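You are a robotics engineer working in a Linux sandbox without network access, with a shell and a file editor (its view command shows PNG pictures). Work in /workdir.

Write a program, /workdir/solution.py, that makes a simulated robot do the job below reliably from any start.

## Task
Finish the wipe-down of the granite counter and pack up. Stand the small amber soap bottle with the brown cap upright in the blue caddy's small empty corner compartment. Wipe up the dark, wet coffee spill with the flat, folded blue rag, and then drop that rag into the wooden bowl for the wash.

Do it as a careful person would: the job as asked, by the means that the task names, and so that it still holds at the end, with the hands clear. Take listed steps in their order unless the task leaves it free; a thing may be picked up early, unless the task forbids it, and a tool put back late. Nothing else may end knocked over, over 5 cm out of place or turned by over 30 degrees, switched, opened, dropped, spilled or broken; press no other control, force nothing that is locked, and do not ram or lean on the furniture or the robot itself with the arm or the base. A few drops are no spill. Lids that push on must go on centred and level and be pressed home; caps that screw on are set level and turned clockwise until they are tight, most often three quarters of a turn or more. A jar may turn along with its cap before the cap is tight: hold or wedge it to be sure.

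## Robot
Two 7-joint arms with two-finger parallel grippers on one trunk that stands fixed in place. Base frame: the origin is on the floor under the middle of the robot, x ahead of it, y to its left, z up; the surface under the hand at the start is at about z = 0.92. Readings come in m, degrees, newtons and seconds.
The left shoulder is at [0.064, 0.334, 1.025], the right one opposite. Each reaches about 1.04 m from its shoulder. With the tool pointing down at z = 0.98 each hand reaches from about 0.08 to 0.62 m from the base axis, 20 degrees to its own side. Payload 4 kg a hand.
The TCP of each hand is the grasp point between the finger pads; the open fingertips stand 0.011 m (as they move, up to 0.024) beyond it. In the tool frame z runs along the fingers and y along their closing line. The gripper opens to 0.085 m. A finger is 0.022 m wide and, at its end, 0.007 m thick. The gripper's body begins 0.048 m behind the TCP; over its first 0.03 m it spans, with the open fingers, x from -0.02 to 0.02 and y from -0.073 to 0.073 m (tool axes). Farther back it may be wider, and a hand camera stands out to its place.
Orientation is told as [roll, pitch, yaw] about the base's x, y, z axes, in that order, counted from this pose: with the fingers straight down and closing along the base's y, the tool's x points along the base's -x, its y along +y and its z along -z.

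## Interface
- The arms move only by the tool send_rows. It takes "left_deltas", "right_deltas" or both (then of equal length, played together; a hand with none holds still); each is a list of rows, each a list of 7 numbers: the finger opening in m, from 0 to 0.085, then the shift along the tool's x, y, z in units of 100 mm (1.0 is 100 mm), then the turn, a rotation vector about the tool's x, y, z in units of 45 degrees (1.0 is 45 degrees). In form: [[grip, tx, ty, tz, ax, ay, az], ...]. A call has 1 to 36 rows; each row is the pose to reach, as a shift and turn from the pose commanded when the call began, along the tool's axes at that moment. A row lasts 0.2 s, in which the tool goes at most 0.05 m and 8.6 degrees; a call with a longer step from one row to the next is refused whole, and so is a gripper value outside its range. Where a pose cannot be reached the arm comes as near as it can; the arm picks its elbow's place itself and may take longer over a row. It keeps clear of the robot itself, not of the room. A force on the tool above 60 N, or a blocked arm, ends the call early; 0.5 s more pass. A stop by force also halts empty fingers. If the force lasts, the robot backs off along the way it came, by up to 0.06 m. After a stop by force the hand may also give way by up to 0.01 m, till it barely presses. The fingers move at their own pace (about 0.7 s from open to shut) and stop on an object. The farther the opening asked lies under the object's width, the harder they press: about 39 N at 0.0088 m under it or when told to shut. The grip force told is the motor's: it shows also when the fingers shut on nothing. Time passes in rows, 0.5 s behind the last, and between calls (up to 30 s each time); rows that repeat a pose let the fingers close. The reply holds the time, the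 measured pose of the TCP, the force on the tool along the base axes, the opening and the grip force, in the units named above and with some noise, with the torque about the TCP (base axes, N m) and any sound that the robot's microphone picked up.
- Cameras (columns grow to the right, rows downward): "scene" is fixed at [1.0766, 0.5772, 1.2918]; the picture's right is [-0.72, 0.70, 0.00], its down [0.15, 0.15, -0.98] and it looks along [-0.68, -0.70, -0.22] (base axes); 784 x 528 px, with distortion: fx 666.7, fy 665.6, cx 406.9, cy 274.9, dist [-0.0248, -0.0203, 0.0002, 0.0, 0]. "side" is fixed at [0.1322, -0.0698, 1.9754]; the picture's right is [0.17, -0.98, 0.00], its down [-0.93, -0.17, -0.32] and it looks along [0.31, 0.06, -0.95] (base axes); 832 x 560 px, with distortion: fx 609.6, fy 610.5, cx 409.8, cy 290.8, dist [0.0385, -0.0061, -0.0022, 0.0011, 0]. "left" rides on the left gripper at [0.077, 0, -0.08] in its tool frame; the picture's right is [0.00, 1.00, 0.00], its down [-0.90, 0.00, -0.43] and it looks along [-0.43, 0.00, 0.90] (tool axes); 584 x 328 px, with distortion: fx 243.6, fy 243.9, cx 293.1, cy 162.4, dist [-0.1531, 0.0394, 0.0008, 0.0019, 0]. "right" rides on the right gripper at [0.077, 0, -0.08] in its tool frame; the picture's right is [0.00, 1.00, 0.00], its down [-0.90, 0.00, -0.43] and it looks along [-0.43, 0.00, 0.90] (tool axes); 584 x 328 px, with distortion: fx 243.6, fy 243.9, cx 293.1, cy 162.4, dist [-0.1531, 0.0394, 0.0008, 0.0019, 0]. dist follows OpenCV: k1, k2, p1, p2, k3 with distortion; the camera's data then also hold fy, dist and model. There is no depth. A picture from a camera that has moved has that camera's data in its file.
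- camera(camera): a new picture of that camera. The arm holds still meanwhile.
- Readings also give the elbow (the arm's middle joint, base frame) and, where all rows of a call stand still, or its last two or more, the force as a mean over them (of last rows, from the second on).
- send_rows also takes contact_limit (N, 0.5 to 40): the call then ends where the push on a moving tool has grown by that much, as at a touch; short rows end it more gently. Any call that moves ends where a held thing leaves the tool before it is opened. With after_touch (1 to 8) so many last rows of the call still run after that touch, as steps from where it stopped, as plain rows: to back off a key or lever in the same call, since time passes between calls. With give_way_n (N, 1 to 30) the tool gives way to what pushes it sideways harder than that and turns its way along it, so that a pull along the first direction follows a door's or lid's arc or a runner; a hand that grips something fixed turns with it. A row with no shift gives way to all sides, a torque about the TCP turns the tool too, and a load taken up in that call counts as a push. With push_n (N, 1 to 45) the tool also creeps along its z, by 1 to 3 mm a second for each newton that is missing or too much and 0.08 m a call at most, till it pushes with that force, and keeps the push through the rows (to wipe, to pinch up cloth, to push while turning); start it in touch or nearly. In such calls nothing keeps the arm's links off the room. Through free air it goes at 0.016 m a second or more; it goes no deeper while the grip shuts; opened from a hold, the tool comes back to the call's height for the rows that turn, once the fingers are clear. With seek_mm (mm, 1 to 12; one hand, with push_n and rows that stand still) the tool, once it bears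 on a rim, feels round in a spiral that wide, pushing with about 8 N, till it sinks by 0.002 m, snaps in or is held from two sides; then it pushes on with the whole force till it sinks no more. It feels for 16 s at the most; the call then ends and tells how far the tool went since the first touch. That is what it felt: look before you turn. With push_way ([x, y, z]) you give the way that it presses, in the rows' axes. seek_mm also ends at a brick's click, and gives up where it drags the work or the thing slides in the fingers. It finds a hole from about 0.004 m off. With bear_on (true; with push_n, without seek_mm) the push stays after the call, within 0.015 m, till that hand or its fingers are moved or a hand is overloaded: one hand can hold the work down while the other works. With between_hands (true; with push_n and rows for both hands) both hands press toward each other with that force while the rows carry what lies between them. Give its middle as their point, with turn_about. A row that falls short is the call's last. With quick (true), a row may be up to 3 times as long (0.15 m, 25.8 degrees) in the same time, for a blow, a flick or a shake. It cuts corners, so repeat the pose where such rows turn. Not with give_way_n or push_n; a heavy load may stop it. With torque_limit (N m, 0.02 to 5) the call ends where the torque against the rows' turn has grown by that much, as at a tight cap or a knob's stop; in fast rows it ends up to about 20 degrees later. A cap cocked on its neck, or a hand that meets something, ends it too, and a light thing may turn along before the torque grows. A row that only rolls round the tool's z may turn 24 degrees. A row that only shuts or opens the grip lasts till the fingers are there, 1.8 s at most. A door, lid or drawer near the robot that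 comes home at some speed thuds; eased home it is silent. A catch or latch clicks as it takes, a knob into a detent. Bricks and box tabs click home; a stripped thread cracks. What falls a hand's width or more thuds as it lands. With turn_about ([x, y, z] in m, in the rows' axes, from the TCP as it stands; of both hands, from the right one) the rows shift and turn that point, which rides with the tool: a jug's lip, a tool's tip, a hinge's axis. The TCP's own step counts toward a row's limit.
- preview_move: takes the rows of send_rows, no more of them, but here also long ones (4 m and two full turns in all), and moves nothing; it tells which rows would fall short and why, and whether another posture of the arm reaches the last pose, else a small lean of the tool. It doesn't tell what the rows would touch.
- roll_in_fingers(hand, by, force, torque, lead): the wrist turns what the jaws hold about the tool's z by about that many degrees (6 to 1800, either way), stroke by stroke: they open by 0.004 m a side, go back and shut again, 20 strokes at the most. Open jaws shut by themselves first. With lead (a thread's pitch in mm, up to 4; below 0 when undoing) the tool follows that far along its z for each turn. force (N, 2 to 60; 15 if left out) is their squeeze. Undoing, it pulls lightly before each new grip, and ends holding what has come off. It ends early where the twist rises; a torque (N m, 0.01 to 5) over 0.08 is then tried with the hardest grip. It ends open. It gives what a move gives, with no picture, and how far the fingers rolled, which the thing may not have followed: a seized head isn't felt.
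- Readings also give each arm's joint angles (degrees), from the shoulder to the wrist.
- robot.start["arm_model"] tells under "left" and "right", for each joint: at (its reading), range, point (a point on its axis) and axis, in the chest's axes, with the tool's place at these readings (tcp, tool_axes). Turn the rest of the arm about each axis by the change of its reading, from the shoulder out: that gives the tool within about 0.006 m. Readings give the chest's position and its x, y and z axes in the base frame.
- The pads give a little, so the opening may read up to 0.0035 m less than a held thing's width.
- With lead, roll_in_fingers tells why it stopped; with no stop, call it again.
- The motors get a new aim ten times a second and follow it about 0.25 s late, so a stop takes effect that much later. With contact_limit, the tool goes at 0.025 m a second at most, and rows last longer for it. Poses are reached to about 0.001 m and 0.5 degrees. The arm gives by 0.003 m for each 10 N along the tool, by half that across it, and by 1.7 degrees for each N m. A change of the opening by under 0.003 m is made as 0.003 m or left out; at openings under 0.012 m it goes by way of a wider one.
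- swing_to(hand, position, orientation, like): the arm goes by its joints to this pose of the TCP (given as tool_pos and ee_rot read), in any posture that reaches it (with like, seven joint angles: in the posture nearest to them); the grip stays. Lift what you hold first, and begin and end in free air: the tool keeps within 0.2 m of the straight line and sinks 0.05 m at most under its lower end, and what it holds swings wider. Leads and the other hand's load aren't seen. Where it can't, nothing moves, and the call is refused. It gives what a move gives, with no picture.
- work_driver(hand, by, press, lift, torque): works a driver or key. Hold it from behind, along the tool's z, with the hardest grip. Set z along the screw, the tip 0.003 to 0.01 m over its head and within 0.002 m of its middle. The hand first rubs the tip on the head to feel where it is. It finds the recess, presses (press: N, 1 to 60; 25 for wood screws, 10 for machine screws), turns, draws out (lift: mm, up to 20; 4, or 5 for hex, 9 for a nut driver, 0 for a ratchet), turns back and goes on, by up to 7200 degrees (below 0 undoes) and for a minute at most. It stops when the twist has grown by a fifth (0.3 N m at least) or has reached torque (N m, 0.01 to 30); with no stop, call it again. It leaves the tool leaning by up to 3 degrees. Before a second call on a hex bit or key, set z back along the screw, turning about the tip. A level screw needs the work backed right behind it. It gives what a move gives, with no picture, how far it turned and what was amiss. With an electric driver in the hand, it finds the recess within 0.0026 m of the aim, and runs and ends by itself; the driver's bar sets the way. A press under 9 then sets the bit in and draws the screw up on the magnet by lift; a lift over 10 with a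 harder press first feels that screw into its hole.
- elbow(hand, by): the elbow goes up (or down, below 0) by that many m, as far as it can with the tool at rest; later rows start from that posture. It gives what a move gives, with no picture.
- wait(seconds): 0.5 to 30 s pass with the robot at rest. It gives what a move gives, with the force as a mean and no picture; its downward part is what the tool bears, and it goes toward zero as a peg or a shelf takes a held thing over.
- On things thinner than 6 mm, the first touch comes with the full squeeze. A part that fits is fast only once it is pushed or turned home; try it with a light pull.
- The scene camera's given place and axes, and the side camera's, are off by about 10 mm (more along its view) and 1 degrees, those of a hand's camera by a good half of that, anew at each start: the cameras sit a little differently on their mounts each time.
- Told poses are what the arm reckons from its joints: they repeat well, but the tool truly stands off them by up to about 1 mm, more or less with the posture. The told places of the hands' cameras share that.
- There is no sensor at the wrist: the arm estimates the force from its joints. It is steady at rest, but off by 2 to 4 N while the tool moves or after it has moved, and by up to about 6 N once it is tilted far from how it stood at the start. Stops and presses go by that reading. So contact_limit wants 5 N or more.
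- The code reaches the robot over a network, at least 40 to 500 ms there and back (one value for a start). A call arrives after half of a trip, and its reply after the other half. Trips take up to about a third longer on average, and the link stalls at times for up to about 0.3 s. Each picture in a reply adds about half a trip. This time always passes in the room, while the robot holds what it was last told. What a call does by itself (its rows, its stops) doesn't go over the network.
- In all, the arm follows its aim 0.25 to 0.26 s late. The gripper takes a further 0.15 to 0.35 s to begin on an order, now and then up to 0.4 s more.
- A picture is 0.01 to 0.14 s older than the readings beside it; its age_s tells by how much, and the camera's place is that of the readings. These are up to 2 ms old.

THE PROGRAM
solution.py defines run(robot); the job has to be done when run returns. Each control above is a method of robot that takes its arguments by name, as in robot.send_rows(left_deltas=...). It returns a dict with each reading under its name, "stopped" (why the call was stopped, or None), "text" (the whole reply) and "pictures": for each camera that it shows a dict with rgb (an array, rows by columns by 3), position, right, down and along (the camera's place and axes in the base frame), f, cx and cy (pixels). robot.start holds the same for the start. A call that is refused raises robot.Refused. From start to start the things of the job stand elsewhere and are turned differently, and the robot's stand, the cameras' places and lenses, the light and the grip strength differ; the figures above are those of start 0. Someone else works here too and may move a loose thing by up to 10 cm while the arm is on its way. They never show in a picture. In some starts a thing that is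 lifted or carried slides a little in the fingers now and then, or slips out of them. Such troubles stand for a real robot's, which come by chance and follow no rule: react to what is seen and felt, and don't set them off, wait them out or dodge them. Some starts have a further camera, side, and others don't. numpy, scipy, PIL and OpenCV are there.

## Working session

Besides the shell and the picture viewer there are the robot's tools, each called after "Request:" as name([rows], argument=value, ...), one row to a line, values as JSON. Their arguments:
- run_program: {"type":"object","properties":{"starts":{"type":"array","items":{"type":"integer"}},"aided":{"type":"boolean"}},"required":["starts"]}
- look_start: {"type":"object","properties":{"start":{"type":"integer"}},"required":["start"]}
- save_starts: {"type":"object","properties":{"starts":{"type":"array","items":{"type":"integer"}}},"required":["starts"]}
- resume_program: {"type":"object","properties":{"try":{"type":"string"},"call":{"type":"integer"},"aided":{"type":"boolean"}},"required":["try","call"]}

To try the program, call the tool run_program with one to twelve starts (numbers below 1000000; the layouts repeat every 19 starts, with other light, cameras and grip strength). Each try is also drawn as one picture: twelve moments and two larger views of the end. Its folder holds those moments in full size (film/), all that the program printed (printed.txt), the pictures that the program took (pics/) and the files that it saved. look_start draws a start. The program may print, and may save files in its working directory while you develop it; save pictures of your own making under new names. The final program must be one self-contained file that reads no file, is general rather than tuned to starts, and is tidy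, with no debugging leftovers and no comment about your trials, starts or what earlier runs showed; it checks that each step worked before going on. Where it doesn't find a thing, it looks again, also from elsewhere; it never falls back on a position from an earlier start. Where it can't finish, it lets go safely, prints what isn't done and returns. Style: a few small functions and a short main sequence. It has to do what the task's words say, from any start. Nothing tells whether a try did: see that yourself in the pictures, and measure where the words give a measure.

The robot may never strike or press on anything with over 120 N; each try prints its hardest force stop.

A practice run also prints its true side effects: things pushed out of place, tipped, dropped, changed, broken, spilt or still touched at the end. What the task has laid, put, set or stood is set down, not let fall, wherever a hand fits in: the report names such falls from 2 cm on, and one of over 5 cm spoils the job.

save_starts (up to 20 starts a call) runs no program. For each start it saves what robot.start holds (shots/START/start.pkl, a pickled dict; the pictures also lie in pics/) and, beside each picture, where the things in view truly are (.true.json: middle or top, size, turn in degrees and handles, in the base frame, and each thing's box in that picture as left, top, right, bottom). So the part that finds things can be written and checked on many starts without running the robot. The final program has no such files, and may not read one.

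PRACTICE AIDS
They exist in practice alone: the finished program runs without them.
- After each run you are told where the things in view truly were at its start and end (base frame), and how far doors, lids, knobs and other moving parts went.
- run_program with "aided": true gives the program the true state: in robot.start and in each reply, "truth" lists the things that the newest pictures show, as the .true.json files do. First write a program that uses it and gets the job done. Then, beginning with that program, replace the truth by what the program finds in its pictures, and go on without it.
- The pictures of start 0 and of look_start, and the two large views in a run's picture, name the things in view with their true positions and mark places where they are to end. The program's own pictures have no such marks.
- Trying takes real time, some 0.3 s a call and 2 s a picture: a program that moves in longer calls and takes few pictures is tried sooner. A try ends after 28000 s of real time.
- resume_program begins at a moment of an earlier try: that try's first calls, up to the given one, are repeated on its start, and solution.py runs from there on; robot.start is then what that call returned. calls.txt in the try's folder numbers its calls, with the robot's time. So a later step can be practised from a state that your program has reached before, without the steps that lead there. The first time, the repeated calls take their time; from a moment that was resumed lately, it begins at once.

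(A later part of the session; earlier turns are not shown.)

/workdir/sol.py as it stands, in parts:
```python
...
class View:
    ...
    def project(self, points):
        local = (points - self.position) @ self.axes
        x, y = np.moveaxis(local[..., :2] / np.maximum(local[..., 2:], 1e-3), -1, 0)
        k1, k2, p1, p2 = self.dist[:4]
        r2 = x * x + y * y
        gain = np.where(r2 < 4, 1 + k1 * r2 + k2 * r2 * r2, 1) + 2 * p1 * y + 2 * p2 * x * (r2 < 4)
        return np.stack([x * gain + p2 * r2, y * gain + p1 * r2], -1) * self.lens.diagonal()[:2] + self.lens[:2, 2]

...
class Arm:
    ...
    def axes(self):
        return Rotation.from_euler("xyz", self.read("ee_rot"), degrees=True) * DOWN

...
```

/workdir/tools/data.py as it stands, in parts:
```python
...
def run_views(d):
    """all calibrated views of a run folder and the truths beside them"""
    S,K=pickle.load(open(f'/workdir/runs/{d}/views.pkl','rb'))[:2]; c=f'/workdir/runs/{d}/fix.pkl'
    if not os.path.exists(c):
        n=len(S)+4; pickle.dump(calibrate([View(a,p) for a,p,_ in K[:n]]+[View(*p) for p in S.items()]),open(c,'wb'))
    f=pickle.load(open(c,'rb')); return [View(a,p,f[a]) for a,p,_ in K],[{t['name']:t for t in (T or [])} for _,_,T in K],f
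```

```bash
cd /workdir; sed -n 1,345p sol.py
```

```text
"""Stand the soap bottle in the caddy, wipe up the coffee and drop the rag into the bowl."""
import itertools

import cv2
import numpy as np
from scipy import ndimage, optimize
from scipy.spatial.transform import Rotation

TOP = 0.92                                  # height of the counter
CELL = 0.002                                # size of a cell in a top-down map
GRID = np.stack(np.meshgrid(np.arange(0.15, 1.2, CELL), np.arange(-0.6, 0.6, CELL), indexing="ij"), -1)


def at_height(xy, z):
    xy = np.asarray(xy, float)[..., :2]
    return np.concatenate([xy, np.broadcast_to(np.asarray(z, float)[..., None], xy[..., :1].shape)], -1)


class View:
    """A picture, white-balanced on the grey granite, with its camera's geometry."""

    def __init__(self, name, picture, fix=np.zeros(6)):
        self.name, self.picture = name, picture
        self.lens = np.array([[picture["f"], 0, picture["cx"]],
                              [0, picture.get("fy", picture["f"]), picture["cy"]], [0, 0, 1.0]])
        self.dist = np.array(picture.get("dist", np.zeros(5)), float)
        self.correct(fix)
        rgb = picture["rgb"].astype(np.float32)
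        grey = (np.ptp(rgb, axis=2) < 0.25 * rgb.max(2)) & (rgb.max(2) < 220)
        self.rgb = rgb / rgb[grey].mean(0)

    def correct(self, fix):
        """Turn and shift the camera on its mount."""
        told = np.array([self.picture[key] for key in ("right", "down", "along")]).T
        self.axes = told @ Rotation.from_rotvec(fix[:3]).as_matrix()
        self.position = self.picture["position"] + told @ fix[3:]

    def project(self, points):
        local = (points - self.position) @ self.axes
        x, y = np.moveaxis(local[..., :2] / np.maximum(local[..., 2:], 1e-3), -1, 0)
        k1, k2, p1, p2 = self.dist[:4]
        r2 = x * x + y * y
        gain = np.where(r2 < 4, 1 + k1 * r2 + k2 * r2 * r2, 1) + 2 * p1 * y + 2 * p2 * x * (r2 < 4)
        return np.stack([x * gain + p2 * r2, y * gain + p1 * r2], -1) * self.lens.diagonal()[:2] + self.lens[:2, 2]

    def rays(self, pixels):
        flat = cv2.undistortPointsIter(np.reshape(pixels, (-1, 1, 2)).astype(float), self.lens, self.dist,
                                       None, None, (cv2.TERM_CRITERIA_COUNT, 20, 0))
        return at_height(flat[:, 0], 1)

    def cast(self, rays, z):
        """Where rays, given in the camera's axes, meet the height z."""
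        rays = rays @ self.axes.T
        return self.position + rays * (z - self.position[2]) / np.minimum(rays[:, 2:], -1e-3)

    def sample(self, image, points):
        """The image's values at points in the room, NaN outside the picture."""
        pixels = np.moveaxis(self.project(points)[..., ::-1], -1, 0)
        return ndimage.map_coordinates(image.astype(np.float32), pixels, order=1, cval=np.nan)


def granite_matches(maps, patch=40, reach=26):
    """Pairs of map cells that show the same patch of speckles in two top-down maps."""
    pairs = []
    for i, j in itertools.product(*(range(reach, size - patch - reach, patch) for size in GRID.shape[:2])):
        piece = maps[0][i:i + patch, j:j + patch]
        around = maps[1][i - reach:i + patch + reach, j - reach:j + patch + reach]
        if not piece.std() > 0.5 or np.isnan(around).mean() > 0.3:
            continue
        score = cv2.matchTemplate(np.nan_to_num(around), piece, cv2.TM_CCOEFF_NORMED)
        _, best, _, (v, u) = cv2.minMaxLoc(score)
        if best > 0.5 and 0 < min(u, v) and max(u, v) < 2 * reach:
            peak = [(c - a) / (2 * (2 * b - a - c)) for a, b, c in (score[u - 1:u + 2, v], score[u, v - 1:v + 2])]
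            middle = GRID[i:i + patch, j:j + patch].mean((0, 1))
            pairs.append([middle, middle + (np.array([u, v]) + peak - reach) * CELL])
    return np.reshape(pairs, (-1, 2, 2))


def speckle_map(view):
    grey = view.rgb.mean(2)
    detail = grey - cv2.GaussianBlur(grey, (0, 0), 4)
    return view.sample(detail / np.sqrt(cv2.GaussianBlur(detail ** 2, (0, 0), 6) + 0.003), at_height(GRID, TOP))


def calibrate(views):
    """Find how each camera truly sits, so that the granite's pattern lies alike in all views."""
    names = sorted({view.name for view in views})
    spread = np.tile([0.015] * 3 + [0.008] * 3, len(names))

    def misfit(x):
        for view in views:
            view.correct((x * spread).reshape(-1, 6)[names.index(view.name)])
        gaps = [(a.cast(rays_a, TOP) - b.cast(rays_b, TOP))[:, :2].ravel() for a, b, rays_a, rays_b in matches]
        return np.concatenate([0.5 * x, *[gap / 0.001 for gap in gaps]])

    x = np.zeros(len(spread))
    for reach in (26, 6):
        matches = []
        for (a, map_a), (b, map_b) in itertools.combinations([(view, speckle_map(view)) for view in views], 2):
            points = at_height(granite_matches((map_a, map_b), reach=reach), TOP)
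            if len(points) >= 3:
                matches.append((a, b, a.rays(a.project(points[:, 0])), b.rays(b.project(points[:, 1]))))
        for loss in ("soft_l1", "cauchy"):
            x = optimize.least_squares(misfit, x, loss=loss, max_nfev=40).x
    misfit(x)
    return dict(zip(names, (x * spread).reshape(-1, 6)))


# Hue, saturation and brightness (granite is 1) of the things, each from low to high.
COLOURS = {
    "caddy": ((195, 0.58, 0.3), (222, 1.0, 9)),
    "rag": ((206, 0.30, 1.0), (224, 0.56, 9)),
    "tan": ((23, 0.30, 0.75), (37, 0.60, 9)),
    "coffee": ((15, 0.55, 0.2), (42, 1.0, 0.95)),
    "red": ((0, 0.42, 0.6), (17, 1.0, 9)),
    "white": ((0, 0, 1.55), (360, 0.18, 2.5)),
    "black": ((0, 0, 0), (360, 1.0, 0.45)),
}


def mask(view, colour):
    hsv = cv2.cvtColor(cv2.GaussianBlur(view.rgb, (0, 0), 0.8), cv2.COLOR_RGB2HSV)
    return cv2.inRange(hsv, *COLOURS[colour]) / np.float32(255)


def votes(views, colour, z, cells=GRID):
    """For each cell of a top-down map, how many views show the colour there at the height z."""
    return sum(np.nan_to_num(view.sample(mask(view, colour), at_height(cells, z))) for view in views)


def blobs(views, colour, z, radius, hollow=False):
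    """Top-down map of how many views show a round patch, or a ring, of the colour and size at the height z."""
    seen = votes(views, colour, z)
    if hollow:
        beyond = np.hypot(*np.mgrid[-60:61, -60:61]) * CELL - radius
        inner, outer = abs(beyond + 0.01) < 0.01, abs(beyond - 0.01) < 0.01
        return cv2.filter2D(seen, -1, inner / inner.sum() - outer / outer.sum(), borderType=cv2.BORDER_CONSTANT)
    narrow, wide = (cv2.GaussianBlur(seen, (0, 0), k * radius / CELL) for k in (0.6, 1.2))
    return (narrow - wide) / 0.46


def peak(score, near=(0, 0), within=np.inf):
    score = np.where(np.linalg.norm(GRID - near[:2], axis=-1) < within, np.maximum(score, 0), 0)
    labels = ndimage.label(score >= 0.9 * score.max())[0]
    return GRID[labels == labels.flat[score.argmax()]].mean(0), score.max()


def place(pose, points):
    """Points of a thing's own plan, for the thing at pose (x, y, yaw)."""
    c, s = np.cos(pose[2]), np.sin(pose[2])
    return np.asarray(pose[:2]) + np.asarray(points) @ [[c, s], [-s, c]]


RIM = np.array([0.123, 0.1075])             # half the caddy's length and width
RIM_Z = TOP + 0.096
WELL = np.array([0.082, 0.053])             # the small compartment in the caddy's plan
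CAP_Z = TOP + 0.138                         # middle of the standing bottle's cap
GRIP_Z = TOP + 0.134


def fit_rim(views, pose):
    """Refine the caddy's pose on the outer edge of its rim; also tells how well that fits."""
    along = np.linspace(-0.82, 0.82, 30)[:, None]
    normals = np.repeat([[1, 0], [0, 1], [-1, 0], [0, -1]], len(along), 0)
    edge = (normals + np.tile(along, (4, 1)) * normals[:, ::-1]) * RIM
    blues = [np.clip(cv2.GaussianBlur(view.rgb[..., 2] - view.rgb[..., 0], (0, 0), 1), 0, 1.6) for view in views]

    def misfit(step, width):
        points = at_height(place(pose + step * [1, 1, 8], [edge - width * normals, edge + width * normals]), RIM_Z)
        return sum(np.nansum(np.minimum(np.diff(view.sample(blue, points), axis=0), 0))
                   for view, blue in zip(views, blues))

    step = np.zeros(3)
    for width in (0.008, 0.0025):
        options = {"initial_simplex": step + width * np.eye(4, 3), "xatol": 1e-4, "fatol": 0.1}
        fit = optimize.minimize(misfit, step, (width,), "Nelder-Mead", options=options)
        step = fit.x
    return pose + step * [1, 1, 8], -fit.fun / len(edge)


def find_caddy(views):
    """Pose of the caddy: a blue rim, blue all over on the well's side, bottles on the other."""
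    seen = votes(views, "caddy", RIM_Z, GRID[::2, ::2])
    cells = np.stack(np.mgrid[-45:46, -45:46], -1) * 2 * CELL
    guesses = []
    for yaw in np.radians(np.arange(0, 360, 5)):
        own = place((0, 0, -yaw), cells)
        edge = (abs(own) - RIM).max(-1)
        rim, blue = abs(edge + 0.005) < 0.005, (edge < 0) & (own[..., 1] > 0)
        rest = ~rim & ~blue & (edge < 0.03)
        score = cv2.filter2D(seen, -1, rim / rim.sum() + blue / blue.sum() - 2 * rest / rest.sum(),
                             borderType=cv2.BORDER_CONSTANT)
        guesses.append((score.max(), *GRID[::2, ::2].reshape(-1, 2)[score.argmax()], yaw))
    pose, fit = fit_rim(views, np.array(max(guesses)[1:]))
    log("caddy", pose, max(guesses)[0], fit)
    return pose if fit > 0.6 else None


def find_spray(views):
    """Pose of the spray bottle that stands free: red label, white shoulder, black head."""
    label, count = peak(blobs(views, "red", TOP + 0.075, 0.035))
    if count < 0.25:
        return None
    xy, _ = peak(blobs(views, "white", TOP + 0.115, 0.03) + 2 * blobs(views, "black", TOP + 0.18, 0.018), label, 0.06)
    yaws = np.radians(np.arange(0, 360, 10))
    nozzles = np.array([place((*xy, yaw), np.linspace([0.02, 0], [0.045, 0], 8)) for yaw in yaws])
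    return np.array([*xy, yaws[votes(views, "black", TOP + 0.212, nozzles).sum(1).argmax()]])


# Colour, height and radius by which a thing is found.
MARKS = {"bottle": ("tan", CAP_Z, 0.017), "bowl": ("tan", TOP + 0.05, 0.095, True),
         "rag": ("rag", TOP + 0.02, 0.06), "spill": ("coffee", TOP, 0.03)}


def find(views, thing, least=1.2, **where):
    """Where a thing is, if at least so many views show it."""
    xy, count = peak(blobs(views, *MARKS[thing]), **where)
    log("find", thing, xy, count)
    return xy if count > least else None


def coffee_left(views, spill, least):
    """The places round the spill's middle where at least so many views show coffee."""
    near = np.linalg.norm(GRID - spill, axis=-1) < 0.065
    return GRID[near & (cv2.blur(votes(views, "coffee", TOP), (3, 3)) > least)]


# Upright blocks round things, in their own plan: x, y, half length, half width, rounding, bottom, top.
BLOCKS = {
    "caddy": [(0, 0, 0.108, 0.093, 0.015, 0, 0.10), (0, 0, 0.045, 0, 0.009, 0, 0.165),
              (-0.038, 0.025, 0.06, 0.013, 0, 0, 0.137), (-0.04, 0.065, 0.055, 0.015, 0.02, 0, 0.122),
              (-0.035, -0.055, 0.05, 0.003, 0.04, 0, 0.29), (0.095, -0.055, 0.025, 0, 0.025, 0, 0.266)],
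    "spray": [(0, 0, 0, 0, 0.032, 0, 0.11), (0, 0, 0, 0, 0.018, 0, 0.224), (0.03, 0, 0.003, 0, 0.006, 0.157, 0.2),
              (0.012, 0, 0.027, 0, 0.011, 0.195, 0.224)],
    "bottle": [(0, 0, 0, 0, 0.027, 0, 0.155)],
    "bowl": [(0, 0, 0, 0, 0.096, 0, 0.053)],
    "rag": [(0, 0, 0, 0, 0.07, 0, 0.015)],
    "room": [(0.7, 0, 0.6, 1, 0, -1, -0.012), (0.7, 0.8, 0.6, 0.3, 0, 0, 0.16), (0.7, -0.8, 0.6, 0.3, 0, 0, 0.16),
             (0.7, 0.9, 0.6, 0.28, 0, 0, 0.45), (0.7, -0.9, 0.6, 0.28, 0, 0, 0.45), (0, 0, 0, 0, 0.05, 0, 1)],
    "parked arm": [(0.25, 0, 0.08, 0, 0.08, 0.39, 0.75), (0.03, 0, 0.02, 0.08, 0.07, 0, 0.7)],
}
# Balls round the hand in tool axes, and round what hangs from it in base axes: x, y, z, radius.
HAND = np.array([(x, side * y, z, r) for side in (1, -1) for x, y, z, r in [
    (0, 0.024, 0.003, 0.011), (0, 0.028, -0.019, 0.012), (0, 0.041, -0.041, 0.014), (0, 0.046, -0.062, 0.014),
    (0, 0.051, -0.084, 0.014), (0, 0.018, -0.079, 0.023), (0.06, 0.025, -0.154, 0.025)]] + [
    (0.077, 0, -0.094, 0.023), (-0.048, 0, -0.099, 0.023), (0, 0, -0.12, 0.04), (0, 0, -0.16, 0.042),
    (0, 0, -0.21, 0.046), (0, 0, -0.26, 0.055), (0, 0, -0.32, 0.062)])
LOADS = {None: np.zeros((0, 4)), "rag": np.array([(0, 0, -0.015, 0.065)]),
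         "bottle": np.array([(0, 0, z, 0.028) for z in (-0.05, -0.08, -0.11)])}
BITE = 0.009                                # poses are those of a point this far beyond the TCP
DOWN = Rotation.from_euler("y", np.pi)


def gaps(points, blocks):
    """Distance from each point to the nearest block."""
    nearest = np.inf
    x, y, z = np.moveaxis(points.astype(np.float32), -1, 0)
    for pose, (u, v, length, width, rounding, bottom, top) in blocks:
        c, s = float(np.cos(pose[2])), float(np.sin(pose[2]))
        dx, dy = x - float(pose[0]), y - float(pose[1])
        a, b = abs(c * dx + s * dy - u) - length, abs(c * dy - s * dx - v) - width
        side = np.hypot(a.clip(0), b.clip(0)) + np.maximum(a, b).clip(None, 0) - rounding
        rise = np.maximum(TOP + bottom - z, z - TOP - top)
        nearest = np.minimum(nearest, np.hypot(side.clip(0), rise.clip(0)) + np.maximum(side, rise).clip(None, 0))
    return nearest


def rotation(pose):
    """The tool's axes at a pose (x, y, z, heading, lean from straight down), the camera uppermost."""
    angles = np.stack([pose[..., 3], -pose[..., 4], np.full(pose.shape[:-1], 180.0)], -1)
    return Rotation.from_euler("ZYZ", angles, degrees=True) * DOWN


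def shifted(pose, back=0.0, up=0.0, ahead=0.0, aside=0.0):
    """The pose drawn back along the fingers, raised, and moved level along and across its heading."""
    moved = np.array(pose, float)
    level = Rotation.from_rotvec(moved[..., 3:4] * [0, 0, 1], degrees=True)
    moved[..., :3] += level.apply([ahead, aside, up]) - back * rotation(moved).apply([0, 0, 1])
    return moved


def steps(start, end, stride):
    """Evenly spaced poses after start up to end."""
    way = end - start
    size = max(np.linalg.norm(way[..., :3], axis=-1).max() / stride, np.linalg.norm(way[..., 3:], axis=-1).max() / 7)
    return np.linspace(start, end, int(size) + 2)[1:]


class Retry(Exception):
    """A step did not go as planned and has to begin again from a fresh look."""


class Arm:
    """One arm: its kinematics, the planning of its ways and its moves."""

    def __init__(self, robot, name):
        self.robot, self.name, self.reading = robot, name, robot.start
        self.side = 1 if name == "left" else -1
        self.home = np.array([0.365, 0.42 * self.side, TOP + 0.415, -10 * self.side, 42])
        self.grip, self.load, self.source = 0.085, None, None
        model, chest = robot.start["arm_model"][name], np.array(robot.start["chest axes"])
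        self.zero, self.limits = np.radians(model["at"]), np.radians(model["range"]).T
        tip = model["tcp"] + BITE * np.array(model["tool_axes"][2])
        self.joints = np.vstack([model["point"], tip]) @ chest + robot.start["chest position"]
        self.hinges = np.array(model["axis"]) @ chest
        self.tool = Rotation.from_matrix((np.array(model["tool_axes"]) @ chest).T)

    def read(self, key):
        return np.array(self.reading[f"{self.name}_{key}"])

    def axes(self):
        return Rotation.from_euler("xyz", self.read("ee_rot"), degrees=True) * DOWN

    def pose(self):
        _, across, along = self.axes().as_matrix().T
        heading = np.arctan2(across[0], -across[1])
        lean = np.arctan2(along[:2] @ [np.cos(heading), np.sin(heading)], -along[2])
        return np.array([*self.read("tool_pos") + BITE * along, *np.degrees([heading, lean])])

    def forward(self, angles):
        """Places of the joints and the tip, the joints' axes and the tool's, for many postures."""
        turn, points, hinges = Rotation.identity(len(angles)), [np.tile(self.joints[0], (len(angles), 1))], []
        for hinge, link, angle in zip(self.hinges, np.diff(self.joints, axis=0), (angles - self.zero).T):
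            hinges.append(turn.apply(hinge))
            turn = turn * Rotation.from_rotvec(angle[:, None] * hinge)
            points.append(points[-1] + turn.apply(link))
        return np.stack(points, 1), np.stack(hinges, 1), turn * self.tool

    def rehearse(self, ways, blocks, unchecked=0):
        """Follow many ways in thought, as the arm would. Tells each one's cost and its least clearance."""
        angles = np.tile(np.radians(self.read("joint angles")), (len(ways), 1))
        points, hinges, tool = self.forward(angles)
        ends = np.concatenate([np.tile(self.pose(), (len(ways), 1, 1)), ways], 1).swapaxes(0, 1)
        load = LOADS[self.load]
        radii = np.r_[HAND[:, 3], load[:, 3], [0.052] * 8]
        cost, balls = 0, []
        for leg, (start, end) in enumerate(zip(ends, ends[1:])):
            for goal in [*steps(start, end, 0.02), end]:
                miss = np.c_[goal[:, :3] - points[:, 7], 0.3 * (rotation(goal) * tool.inv()).as_rotvec()]
                rates = np.concatenate([np.cross(hinges, points[:, 7:] - points[:, :7]), 0.3 * hinges], 2)
                turn = (rates @ np.linalg.solve(rates.swapaxes(1, 2) @ rates + 1e-4 * np.eye(6), miss[..., None]))[..., 0]
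                angles = np.clip(angles + turn, *self.limits)
                points, hinges, tool = self.forward(angles)
                room = np.minimum(angles - self.limits[0] - [0, 0, 0, 0.15, 0, 0, 0], self.limits[1] - angles)
                cost = cost + 0.03 * (turn ** 2).sum(1) + 0.1 * np.exp(-room / 0.05).sum(1)
```

```bash
cd /workdir; sed -n 345,720p sol.py
```

```text
                cost = cost + 0.03 * (turn ** 2).sum(1) + 0.1 * np.exp(-room / 0.05).sum(1)
                if leg >= unchecked:
                    tip, shoulder, elbow, wrist = (points[:, [k]] for k in (7, 1, 3, 5))
                    part = np.linspace(0.25, 1, 4)[:, None]
                    balls.append(np.concatenate([tip + HAND[:, :3] @ tool.as_matrix().swapaxes(1, 2), tip + load[:, :3],
                                                 shoulder + part * (elbow - shoulder), wrist + 0.8 * part * (elbow - wrist)], 1))
            cost = cost + 1000 * np.linalg.norm(miss, axis=1).clip(0.003) - 3
        clear = gaps(np.array(balls), blocks) - radii
        threat = np.exp(-clear.clip(-0.05) / 0.012)
        return cost + threat.max(2).mean(0) + threat.max(0).sum(1) / 4, clear.min((0, 2))

    def choose(self, sites, leans):
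        """One lean, and a heading at each site, that suit best. A site is (point, moves made there, blocks)."""
        headings = np.arange(-105, 106, 3)
        grid = np.array(list(itertools.product(leans, headings)), float)[:, ::-1]
        costs = []
        for point, moves, blocks in sites:
            poses = np.c_[np.tile(point, (len(grid), 1)), grid]
            cost, _ = self.rehearse(np.stack([shifted(poses, *move) for move in moves], 1), blocks, unchecked=1)
            costs.append(cost.reshape(len(leans), -1))
        total = np.min(costs, 2).sum(0) + 0.004 * np.array(leans)
        best = total.argmin()
        return total[best], [np.array([*site[0], headings[cost[best].argmin()], leans[best]]) for site, cost in zip(sites, costs)]

    def route(self, goal, blocks):
        """Two poses on the way to the goal that keep it clear of the blocks, and that way's cost."""
        start, chance = self.pose(), np.random.default_rng(0)
        best = middle = np.linspace(start, goal, 4)[1:3]
        spread = np.tile([0.12, 0.12, 0.1, 25, 0 if self.load else 15], (2, 1))
        for _ in range(9):
            vias = middle + spread * chance.normal(size=(200, 2, 5))
            vias[0] = best
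            ways = np.concatenate([vias, np.tile(goal, (len(vias), 1, 1))], 1)
            cost, clear = self.rehearse(ways, blocks)
            legs = np.diff(ways[..., :3], axis=1, prepend=np.tile(start[:3], (len(vias), 1, 1)))
            order = np.argsort(cost + 0.5 * np.linalg.norm(legs, axis=2).sum(1))
            best, middle, spread = vias[order[0]], vias[order[:12]].mean(0), 1.2 * vias[order[:12]].std(0)
        log("route", self.name, goal, "cost", cost[order[0]], "clear", clear[order[0]], best)
        return best, cost[order[0]]

    def send(self, poses, **options):
        """Go through closely spaced poses; tells whether a stop ended that early."""
        for first in range(0, len(poses), 36):
            part, back = shifted(poses[first:first + 36], back=BITE), self.axes().inv()
            rows = np.c_[np.full(len(part), self.grip), 10 * back.apply(part[:, :3] - self.read("tool_pos")),
                         (back * rotation(part)).as_rotvec(degrees=True) / 45]
            self.reading = self.robot.send_rows(**{f"{self.name}_deltas": rows.tolist()}, **options)
            log("sent", self.name, poses[first:first + 36][-1], "->", self.pose(), "F", self.read("force"), "op", self.read("opening"), self.read("joint angles"), self.reading["time_s"], self.reading["stopped"], self.reading["text"].split("chest axes")[1].partition("\n")[2])
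            if self.reading["stopped"]:
                return True
        return False

    def move(self, *poses, stride=0.035, **options):
        ends = [self.pose(), *poses]
        return self.send([pose for start, end in zip(ends, ends[1:]) for pose in steps(start, end, stride)], **options)

    def reach(self, *poses, stride=0.035):
        """Move, and make sure of having arrived with the load still in hand."""
        stopped = self.move(*poses, stride=stride)
        if self.load and not self.holds():
            raise Retry(f"the {self.load} is not in the hand")
        if stopped or np.linalg.norm(self.pose()[:3] - poses[-1][:3]) > 0.012:
            raise Retry("the hand did not get where it was sent")

    def pressing(self, force):
        return {"push_n": force, "push_way": self.axes().inv().apply([0, 0, -1]).tolist()}

    def fingers(self, opening, **options):
        self.grip = opening
        self.reading = self.robot.send_rows(**{f"{self.name}_deltas": [[opening] + [0] * 6] * 5}, **options)
        log("fingers", self.read("opening"), self.read("grasp_force"), self.pose(), self.read("force"))

    def take(self, load, **options):
        self.fingers(0, **options)
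        self.load, self.source = load, self.pose()

    def holds(self):
        return self.read("opening") > {"bottle": 0.015, "rag": 0.002}[self.load]

    def let_go(self, opening=0.048):
        self.load = None
        self.fingers(opening)

    def settle(self):
        """From high above the counter, swing to the home pose with the elbow up."""
        turn = (rotation(self.home) * DOWN.inv()).as_euler("xyz", degrees=True)
        self.reading = self.robot.swing_to(hand=self.name, position=shifted(self.home, back=BITE)[:3].tolist(),
                                           orientation=turn.tolist(), like=[0, -20, 20, 80, -15, 85, 30])


class Job:
    """The robot and what it has seen of the counter."""

    def __init__(self, robot):
        self.robot, self.arms = robot, [Arm(robot, "left"), Arm(robot, "right")]
        self.fixes, self.things, self.dirty = {}, {}, True

    def look(self, *names):
        return [View(name, keep(name, self.robot.camera(camera=name)), self.fixes.get(name, np.zeros(6)))
                for name in names or self.robot.start["pictures"]]

    def blocks(self, arm, *without):
        poses = {**self.things, "room": (0, 0), "parked arm": (0, -arm.home[1])}
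        return [((*pose, 0), block) for name, pose in poses.items() for block in BLOCKS.get(name, [])
                if name not in (*without, arm.load)]

    def travel(self, arm, goal, worst=12):
        vias, cost = arm.route(goal, self.blocks(arm))
        if cost > worst:
            raise Retry("no clear way")
        arm.reach(*vias, goal, stride=0.025 if arm.load else 0.035)

    def choose(self, sites, leans, arms=None):
        """The arm that suits the sites best, and its pose at each. A site is (point, moves, thing touched)."""
        arms = arms or self.arms
        plans = [arm.choose([(point, moves, self.blocks(arm, touched)) for point, moves, touched in sites], leans)
                 for arm in arms]
        log("plans", [(round(float(c), 2), [p[3:].tolist() for p in poses]) for c, poses in plans])
        (cost, poses), arm = min(zip(plans, arms), key=lambda pair: pair[0][0])
        if cost > 12:
            raise Retry("no clear grasp")
        return arm, poses

    def survey(self, turn):
        """Look over the counter with all cameras, the hands' from several places, and find the things."""
        views = self.look()
        for arm in self.arms:
            arm.fingers(0.085)
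            for x, heading, lean in ((0.42, -25 + turn, 35), (0.70, -10 - turn, 50)):
                arm.move(np.array([x, 0.17 * arm.side, TOP + 0.405, heading * arm.side, lean]), stride=0.045)
                views += self.look(arm.name)
            arm.move(arm.home, stride=0.045)
        if not self.fixes:
            self.fixes = calibrate(views + [View(*item) for item in self.robot.start["pictures"].items()])
        found = {name: find(views, name) for name in MARKS}
        found.update(caddy=find_caddy(views), spray=find_spray(views), spill=self.things.get("spill", found["spill"]))
        self.things = {name: pose for name, pose in found.items() if pose is not None}
        self.dirty = self.dirty or len(coffee_left(views, self.things["spill"], 1.5)) > 10
        log("things", self.things, self.dirty)

    def need(self, *names):
        for name in names:
            if name not in self.things:
                raise Retry(f"the {name} was not found")
        return [self.things[name] for name in names]

    def confirm(self, name, views, least, within):
        """Check that a thing is still where it was, and note its place anew."""
        before = self.things[name]
        xy = find(views, name, least, near=before, within=0.13)
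        if xy is not None:
            self.things[name] = xy
        return xy is not None and np.linalg.norm(xy - before) < within

    def withdraw(self):
        """Put any load back where it came from and bring both arms home."""
        for arm in self.arms:
            if arm.load:
                arm.fingers(0)
                if arm.holds():
                    self.travel(arm, shifted(arm.source, up=0.04), np.inf)
                    arm.move(shifted(arm.source, up=-0.005), stride=0.005, contact_limit=7)
                    self.things[arm.load] = arm.source[:2]
                arm.let_go()
                arm.move(shifted(arm.pose(), back=0.06))
            if np.linalg.norm(arm.pose()[:3] - arm.home[:3]) > 0.02:
                self.travel(arm, arm.home, np.inf)
                arm.settle()

    def packed(self):
        bottle, caddy = self.need("bottle", "caddy")
        return np.linalg.norm(bottle - place(caddy, WELL)) < 0.025

    def binned(self):
        rag, bowl = self.need("rag", "bowl")
        return np.linalg.norm(rag - bowl) < 0.045


def take_bottle(job, arm, grasp):
    """Close in on the cap, looking twice on the way, and lift the bottle by it."""
    arm.fingers(0.046)
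    job.travel(arm, shifted(grasp, 0.07, 0.09))
    views = []
    for back, up in ((0.07, 0.09), (0.06, 0)):
        arm.reach(shifted(grasp, back, up), stride=0.02)
        views += job.look(arm.name)
        if not job.confirm("bottle", views, 0.6 * len(views), 0.012):
            raise Retry("the bottle has moved")
        grasp[:2] = job.things["bottle"]
    arm.reach(shifted(grasp, 0.05), grasp, stride=0.012)
    arm.take("bottle")
    job.look(arm.name)
    arm.reach(shifted(grasp, up=0.012), stride=0.005)


def pack_bottle(job):
    bottle, caddy = job.need("bottle", "caddy")
    arm, (grasp, seat) = job.choose(
        [(at_height(bottle, GRIP_Z), [(0.07, 0.09), (0.06, 0), (0, 0), (0, 0.012)], "bottle"),
         (at_height(place(caddy, WELL), GRIP_Z + 0.005), [(0, 0.125), (0, 0), (0.06, 0)], "bottle")], range(43, 89, 5))
    take_bottle(job, arm, grasp)
    job.travel(arm, shifted(seat, up=0.125))
    views = job.look()
    log("refit", fit_rim(views, caddy))
    arm.move(shifted(seat, up=-0.01), stride=0.01, contact_limit=7)
    job.look(arm.name)
    if arm.pose()[2] > seat[2] + 0.025:
        raise Retry("the bottle did not go into the compartment")
    arm.let_go()
    job.things["bottle"] = seat[:2]
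    arm.reach(shifted(arm.pose(), back=0.06), stride=0.015)


def take_rag(job, arm, pinch):
    """Press the open fingers on the rag, pinch up a fold and lift it."""
    arm.fingers(0.06)
    job.travel(arm, shifted(pinch, 0.06, 0.07))
    if not job.confirm("rag", job.look(arm.name), 0.45, 0.025):
        raise Retry("the rag has moved")
    pinch[:2] = job.things["rag"]
    arm.reach(shifted(pinch, up=0.04))
    arm.move(shifted(pinch, up=-0.025), stride=0.005, contact_limit=8)
    arm.take("rag", **arm.pressing(8))
    arm.reach(shifted(pinch, up=0.11), stride=0.02)


def wipe_spill(job, arm, middle):
    """Rub the rag over the spill, lengthwise and across, till a look from beside it shows no coffee."""
    beside, lanes = arm.pose(), np.array([(-1, -1), (1, -1), (1, 0), (-1, 0), (-1, 1), (1, 1)]) * [0.04, 0.025]
    log("coffee before", len(coffee_left(job.look(), job.things["spill"], 0.6)))
    for _ in range(3):
        job.travel(arm, shifted(middle, up=0.08))
        arm.move(shifted(middle, up=-0.02), stride=0.008, contact_limit=6)
        for strokes in (lanes, -lanes[:, ::-1]):
            middle[2] = arm.pose()[2]
            arm.move(*[shifted(middle, ahead=ahead - 0.008, aside=aside) for ahead, aside in strokes],
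                     stride=0.014, **arm.pressing(8))
        arm.reach(shifted(arm.pose(), up=0.08), stride=0.02)
        job.travel(arm, beside)
        left = coffee_left(job.look(), job.things["spill"], 0.6)
        log("coffee cells", len(left))
        if len(left) < 5:
            break
        middle[:2] = np.median(left, 0)
    job.dirty = False


def bowl_site(job):
    return at_height(job.things["bowl"], TOP + 0.085), [(0, 0.08), (0, 0)], "rag"


def drop_rag(job, arm, drop):
    """Hold the rag low over the bowl's middle and let it go."""
    for _ in range(3):
        job.travel(arm, shifted(drop, up=0.08))
        if job.confirm("bowl", job.look(), 0.5, 0.02):
            arm.reach(drop, stride=0.02)
            arm.let_go(0.085)
            job.things["rag"] = drop[:2]
            arm.reach(shifted(drop, up=0.08), stride=0.02)
            return
        _, (drop,) = job.choose([bowl_site(job)], range(0, 81, 10), [arm])
    raise Retry("the bowl was not under the hand")


def clean_up(job):
    rag, spill, _ = job.need("rag", "spill", "bowl")
    low = TOP + 0.025
    sites = [(at_height(rag, low), [(0.06, 0.07), (0, 0), (0, 0.11)], "rag"), bowl_site(job),
             (at_height(spill, low), [(0, 0.08), (0, 0, -0.04), (0, 0, 0.03)], "rag")]
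    arm, (pinch, drop, *wipe) = job.choose(sites if job.dirty else sites[:2], range(0, 66, 5))
    take_rag(job, arm, pinch)
    if wipe:
        wipe_spill(job, arm, *wipe)
    drop_rag(job, arm, drop)


def run(robot):
    job = Job(robot)
    for arm in job.arms:
        arm.reading = robot.send_rows(**{f"{arm.name}_deltas": [[0.085, 0, 0, -0.35 * k, 0, 0, 0] for k in (1, 2)]})
        arm.settle()
    troubles = 0
    while troubles < 3:
        try:
            job.withdraw()
            job.survey(turn=(0, 15, -15)[troubles % 3])
            if not job.packed():
                pack_bottle(job)
            elif job.dirty or not job.binned():
                clean_up(job)
            else:
                print("Done.")
                return
        except (Retry, robot.Refused) as trouble:
            troubles += 1
            print("Trouble:", trouble)
            log("TROUBLE", trouble)
    job.withdraw()


# DEBUG
import pickle
np.set_printoptions(precision=3, suppress=True, linewidth=250)
LOG, KEPT = [], []


def log(*items):
    LOG.append(" ".join(f"{i:.3f}" if isinstance(i, (float, np.floating)) else str(i).replace("\n", " ").replace("array", "") for i in items))


def keep(name, reply):
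    KEPT.append((name, reply["pictures"][name], reply.get("truth")))
    log("picture", len(KEPT) - 1, name, [(t["name"], t["centre"], t.get("tilt")) for t in reply.get("truth", []) if t["name"] in ("soap bottle", "microfibre rag", "wooden bowl", "cleaning caddy")])
    return reply["pictures"][name]


_run = run


def run(robot):
    try:
        _run(robot)
    finally:
        open("log.txt", "w").write("\n".join(LOG))
        pickle.dump((robot.start["pictures"], KEPT), open("views.pkl", "wb"))
```

```bash
cd /workdir; cat tools/data.py tools/rep.py tools/tp.py tools/pics.py tools/blog.py; ls runs/010_start21 runs/006_start21
```

```text
import sys,pickle,json,glob,os,numpy as np
sys.path.insert(0,'/workdir'); from sol import *
np.set_printoptions(precision=3,suppress=True,linewidth=170)
def truth(s):
    T={}
    for f in glob.glob(f'/workdir/shots/{s%19}/pics/*.true.json'):
        for t in json.load(open(f))['things']:
            if t['name'] in('soap bottle','small caddy well','wooden bowl'): T[t['name']]=t
    w=np.array(T['small caddy well']['top'][:2]); B=w[0]<.6
    tf=(lambda p:np.array([1.3-p[0],-p[1]])) if B else (lambda p:np.array([p[0],p[1]+w[1]+.213]))
    return dict(well=w,yaw=np.radians(174 if B else -6),bottle=np.array(T['soap bottle']['centre'][:2]),bowl=np.array(T['wooden bowl']['centre'][:2]),
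      rag=tf([.502,-.034]),spill=tf([.355,-.009]),spray=tf([.49,-.198]),caddy=tf([.679,-.257]),tf=tf,nozzle=np.radians(-66 if B else 114))
def start_views(s):
    d=pickle.load(open(f'/workdir/shots/{s}/start.pkl','rb')); c=f'/workdir/shots/{s}/fix.pkl'
    if not os.path.exists(c): pickle.dump(calibrate([View(*p) for p in d['pictures'].items()]),open(c,'wb'))
    f=pickle.load(open(c,'rb')); return [View(n,p,f[n]) for n,p in d['pictures'].items()]
def survey(s):
    P=pickle.load(open(f'/workdir/runs/004_start{s}/views.pkl','rb')); f=pickle.load(open(f'/workdir/runs/004_start{s}/fix.pkl','rb'))
    return [View(*p,f[p[0]]) for p in P]
def run_views(d):
    """all calibrated views of a run folder and the truths beside them"""
    S,K=pickle.load(open(f'/workdir/runs/{d}/views.pkl','rb'))[:2]; c=f'/workdir/runs/{d}/fix.pkl'
    if not os.path.exists(c):
        n=len(S)+4; pickle.dump(calibrate([View(a,p) for a,p,_ in K[:n]]+[View(*p) for p in S.items()]),open(c,'wb'))
    f=pickle.load(open(c,'rb')); return [View(a,p,f[a]) for a,p,_ in K],[{t['name']:t for t in (T or [])} for _,_,T in K],f
import sys,glob,re
for d in sorted(glob.glob(f'/workdir/runs/{int(sys.argv[1]):03d}_start*')):
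    if len(sys.argv)>2 and d.split('start')[1] not in sys.argv[2:]: continue
    print('==',d.split('/')[-1], open(d+'/printed.txt').read().strip().replace('\n',' | ')[-300:])
    try: L=open(d+'/log.txt').read().split('\n')
    except FileNotFoundError: continue
    last={}; o=[]
    for l in L:
        w=l.split(' ',1)[0]
        if w=='picture':
            for n,x,t in re.findall(r"\('([a-z ]+)', \[([^\]]+)\], (\w+)\)",l):
                p=[float(v) for v in x.split(',')]
                if n=='microfibre rag' and (abs(p[0]-.78)<.06 or abs(p[0]-.52)<.06) and abs(p[1])>.15 and p[2]<.94 and 0: continue
                if n in last and max(abs(a-b) for a,b in zip(p,last[n]))>.015 and (n!='microfibre rag' or p[2]<.96): o.append(f"[p{l.split()[1]} {n.split()[1]} {x.replace(' ','').replace('0.','.')}{' tilt'+t if t not in('0','None') else ''}]")
                last[n]=p
        elif w=='plans': o.append(re.sub(r'\.0(?=[,\]])| ','',l[5:]))
        elif w=='route': o.append('T%d'%(1e3*float(re.search(r'clear (\S+)',l)[1])))
        elif w=='TROUBLE' or w=='NOTE': o.append('\n  '+l)
        elif w=='coffee': o.append(l.replace('coffee ','').replace(' ',':'))
        elif w=='fingers' and float(l.split()[2])>5: o.append('grip'+l.split()[1]+'/'+l.split()[2])
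        elif w=='sent' and 'stopped' in l:
            z=re.search(r'-> \[([^\]]+)',l)[1].split()[2]; m=l[l.index('stopped'):]
            o.append(f"touch@{z}" if 'as much as was asked' in m and 'ound' not in m else '\n  STOP@'+z+' '+m[:260]+'\n ')
        elif w=='sent' and not l.rstrip().endswith('None'): o.append('\n  MSG '+l[l.rindex('None')+4:][:200]+'\n ')
    print(' ',*o)
from data import *
import sol,time,warnings
warnings.simplefilter('ignore')
class Refused(Exception): pass
class Fake:
    """kinematic stand-in for the robot"""
    Refused=Refused
    def __init__(s,st): s.start=pickle.load(open(f'/workdir/shots/{st%19}/start.pkl','rb'))
def setq(arm,q):
    P,_,R=arm.forward(q[None]); arm.reading={arm.name+'_joint angles':np.degrees(q),arm.name+'_tool_pos':P[0,7]-BITE*R[0].apply([0,0,1]),arm.name+'_ee_rot':(R[0]*DOWN.inv()).as_euler('xyz',degrees=True)}
def goto(arm,*poses):
    q=np.radians(arm.read('joint angles'))[None]; ends=[arm.pose(),*poses]
    for a,b in zip(ends,ends[1:]):
        for g in [*steps(a,b,.01),b,b]:
            P,h,t=arm.forward(q); m=np.c_[g[None,:3]-P[:,7],.3*(rotation(g[None])*t.inv()).as_rotvec()]
            r=np.concatenate([np.cross(h,P[:,7:]-P[:,:7]),.3*h],2)
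            q=np.clip(q+(r@np.linalg.solve(r.swapaxes(1,2)@r+1e-4*np.eye(6),m[...,None]))[...,0],*arm.limits)
    setq(arm,q[0]); return np.linalg.norm(m)
def make(st):
    job=Job(Fake(st)); T=truth(st)
    job.things=dict(bottle=T['bottle'],bowl=T['bowl'],rag=T['rag'],spill=T['spill'],caddy=np.r_[T['caddy'],T['yaw']],spray=np.r_[T['spray'],T['nozzle']])
    for a in job.arms: setq(a,np.radians([-10,-20,20,80.5,-20,85,37])); goto(a,a.home)
    return job
OUT=[]
def dry(job):
    """patch the job so that its steps run on kinematics alone"""
    def move(arm,*poses,stride=0,**o):
        if 'contact_limit' in o: poses=[shifted(poses[0],up=.01 if arm.load=='bottle' else .022)]
        c,cl=arm.rehearse(np.array([poses]),job.blocks(arm,'rag',*([] if len(poses)==3 else ['bottle'])))
        m=goto(arm,*poses); OUT.append(('T' if len(poses)==3 else '')+'%d'%(cl[0]*1e3)+('!miss%.0f'%(m*1e3) if m>.002 else '')); return False
    Arm.move=move; Arm.fingers=lambda *a,**k:None; Arm.holds=lambda s:True
    Arm.settle=lambda a:(setq(a,np.radians([-10,-20,20,80.5,-20,85,37])),goto(a,a.home))
    Job.look=lambda *a:[]; Job.confirm=lambda *a:True; sol.fit_rim=lambda *a:0; sol.coffee_left=lambda *a:[]
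    sol.log=lambda *a:OUT.append(str(a[1]).replace('.0,',',').replace('.0]',']').replace(' ','')) if a[0]=='plans' else None
if __name__=='__main__':
  for st in map(int,sys.argv[1:]):
    job=make(st); dry(job); t=time.time(); OUT.clear()
    try:
        pack_bottle(job); job.withdraw(); OUT.append('\n    '); clean_up(job); job.withdraw()
    except Retry as e: OUT.append('RETRY '+str(e))
    print(st,*OUT,'%.0fs'%(time.time()-t),flush=True)
import sys,pickle,numpy as np,cv2
# pics.py out ncol width run:idx,idx ...
out,nc,w=sys.argv[1],int(sys.argv[2]),int(sys.argv[3]); ims=[]
for a in sys.argv[4:]:
    d,ix=a.split(':'); K=pickle.load(open(f'/workdir/runs/{d}/views.pkl','rb'))[1]
    for i in ix.split(','):
        i,*crop=i.split('@'); im=K[int(i)][1]['rgb'][...,::-1]
        if crop: x,y,cw=map(int,crop[0].split('x')); im=im[y:y+int(cw*.6),x:x+cw]
        im=cv2.resize(im,(w,int(w*.6)),interpolation=cv2.INTER_CUBIC).copy(); cv2.putText(im,f'{d} p{i} {K[int(i)][0]}',(3,14),0,.5,(0,255,255)); ims.append(im)
ims+=[0*ims[0]]*(-len(ims)%nc); cv2.imwrite(out,np.vstack([np.hstack(ims[i:i+nc]) for i in range(0,len(ims),nc)]))
import sys,re
L=open(sys.argv[1]+'/log.txt').read().split('\n'); a,b=int(sys.argv[2]),int(sys.argv[3]); on=a<0
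for l in L:
    if l.startswith('picture'):
        n=int(l.split()[1]); on=on or n>=a
        if n>b: break
        m=re.search(r"'soap bottle', (\[[^\]]+\], \w+)",l); l='p%d %s %s'%(n,l.split()[2],m[1] if m else '')
    if on and not re.match(r'find (bowl|rag|spill)|caddy|plans',l):
        l=re.sub(r'\s+',' ',l).replace('0.','.').replace('[ ','[').replace(' ]',']')
        if l.startswith('sent') and len(sys.argv)<5: l=re.sub(r' op (\S+) \[[^\]]+\] \S+',r' \1',l)
        if l.startswith('route'): l=l[:l.index('[[')]
        print(l[:230])
runs/006_start21:
calls.txt
film
film.png
log.txt
pics
printed.txt
solution.py
views.pkl

runs/010_start21:
calls.txt
film
film.png
pics
printed.txt
probe.txt
solution.py
views.pkl
```

View /workdir/start0/pics/000_side.png

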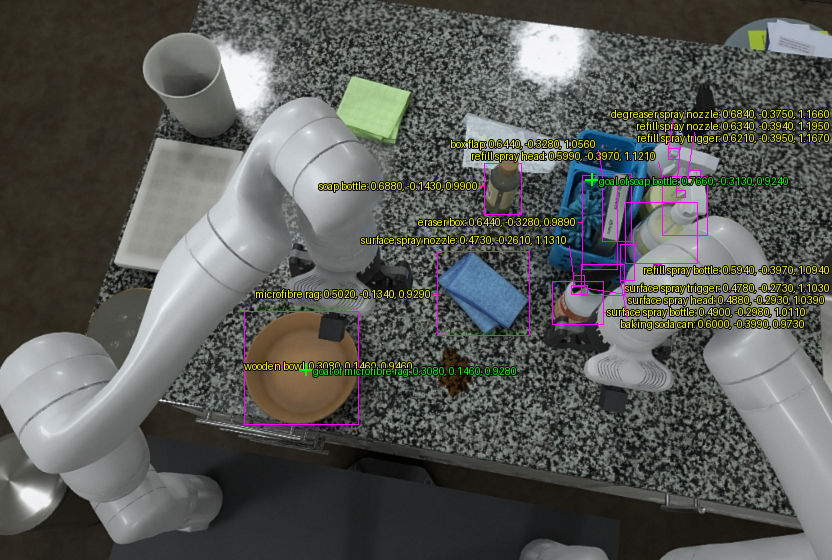

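```bash
cd /workdir/tools; cat > pb.py <<'E'
from data import *
import cv2
def bottle_truth(t):
    b=t['soap bottle']; return b
if __name__=='__main__':
    for d in ['006_start20','006_start21','006_start29','006_start3','006_start32','006_start7','010_start21','010_start40']:
        V,T,f=run_views(d)
        print(d,len(V),[ (i,V[i].name[0:2]) for i in range(min(len(V),16))][8:], next((t['soap bottle'] for t in T if 'soap bottle' in t),None))
E
python3 pb.py; grep -h "soap bottle" /workdir/runs/010_start21/printed.txt /workdir/runs/010_start21/probe.txt | tail -2 | cut -c1-600
```

```text
006_start20 45 [(8, 'ri'), (9, 'ri'), (10, 'ri'), (11, 'sc'), (12, 'ri'), (13, 'le'), (14, 'si'), (15, 'ri')] {'name': 'soap bottle', 'centre': [0.399, -0.175, 0.99], 'size': [0.052, 0.051, 0.141], 'yaw': 85.0, 'tilt': 0, 'foot_top_z': [0.92, 1.061]}
006_start21 67 [(8, 'ri'), (9, 'ri'), (10, 'ri'), (11, 'sc'), (12, 'ri'), (13, 'le'), (14, 'si'), (15, 'le')] {'name': 'soap bottle', 'centre': [0.581, 0.073, 0.99], 'size': [0.052, 0.051, 0.141], 'yaw': -45.0, 'tilt': 0, 'foot_top_z': [0.92, 1.061]}
006_start29 61 [(8, 'ri'), (9, 'ri'), (10, 'ri'), (11, 'sc'), (12, 'ri'), (13, 'le'), (14, 'si'), (15, 'ri')] {'name': 'soap bottle', 'centre': [0.393, -0.287, 0.99], 'size': [0.052, 0.051, 0.141], 'yaw': -5.0, 'tilt': 0, 'foot_top_z': [0.92, 1.061]}
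006_start3 16 [(8, 'ri'), (9, 'ri'), (10, 'ri'), (11, 'sc'), (12, 'ri'), (13, 'le'), (14, 'si'), (15, 'ri')] {'name': 'soap bottle', 'centre': [0.938, 0.164, 0.99], 'size': [0.052, 0.051, 0.141], 'yaw': -9.0, 'tilt': 0, 'foot_top_z': [0.92, 1.061]}
006_start32 61 [(8, 'ri'), (9, 'ri'), (10, 'ri'), (11, 'sc'), (12, 'ri'), (13, 'le'), (14, 'si'), (15, 'ri')] {'name': 'soap bottle', 'centre': [0.436, -0.288, 0.99], 'size': [0.052, 0.051, 0.141], 'yaw': -30.0, 'tilt': 0, 'foot_top_z': [0.92, 1.061]}
006_start7 63 [(8, 'le'), (9, 'sc'), (10, 'ri'), (11, 'le'), (12, 'si'), (13, 'le'), (14, 'le'), (15, 'ri')] {'name': 'soap bottle', 'centre': [0.902, 0.196, 0.99], 'size': [0.052, 0.051, 0.141], 'yaw': 12.0, 'tilt': 0, 'foot_top_z': [0.92, 1.061]}
010_start21 8 [] {'name': 'soap bottle', 'centre': [0.69, -0.072, 0.945], 'size': [0.052, 0.051, 0.141], 'yaw': -135.0, 'tilt': 91, 'foot_top_z': [0.912, 0.978]}
010_start40 8 [] {'name': 'soap bottle', 'centre': [0.606, 0.077, 0.945], 'size': [0.052, 0.051, 0.141], 'yaw': 9.0, 'tilt': 90, 'foot_top_z': [0.908, 0.981]}
{'name': 'soap bottle', 'centre': [0.69, -0.072, 0.945], 'size': [0.052, 0.051, 0.141], 'yaw': -135.0, 'tilt': 91, 'foot_top_z': [0.912, 0.978]}
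```

```bash
cd /workdir/tools; cat > pb2.py <<'E'
from data import *
import cv2
def crop(v,c,half=.11,n=200):
    p=v.project(np.array(c)); r=v.lens[0,0]*half/((np.array(c)-v.position)@v.axes[:,2])
    M=np.array([[n/2/r,0,n/2-p[0]*n/2/r],[0,n/2/r,n/2-p[1]*n/2/r]])
    return cv2.warpAffine(v.rgb,M,(n,n),flags=cv2.INTER_CUBIC),M
if __name__=='__main__':
  rows=[]
  for d,ix in [('006_start20',[0,3,5,8,9,10]),('006_start3',[0,3,5,7,8,9]),('010_start21',[0,2,3,4,5,7])]:
    V,T,f=run_views(d); c=next(t['soap bottle']['centre'] for t in T if 'soap bottle' in t)
    a=[];b=[]
    for i in ix:
        im,_=crop(V[i],np.add(c,[0,0,.02*(c[2]>.96)]),.09)
        a.append(np.clip(im[...,::-1]*110,0,255))
        g=cv2.GaussianBlur(im,(0,0),1)
        w=(g[...,0]-g[...,2])/(g[...,0]+g[...,2]+.3)
        b.append(np.repeat(np.clip(w*700+40,0,255)[...,None],3,2))
    rows+=[np.hstack(a),np.hstack(b)]
  cv2.imwrite('/workdir/out/pb.png',np.vstack(rows))
E
python3 pb2.py
```

```text
[ WARN:0@5.875] global loadsave.cpp:1063 imwrite_ Unsupported depth image for selected encoder is fallbacked to CV_8U.
```

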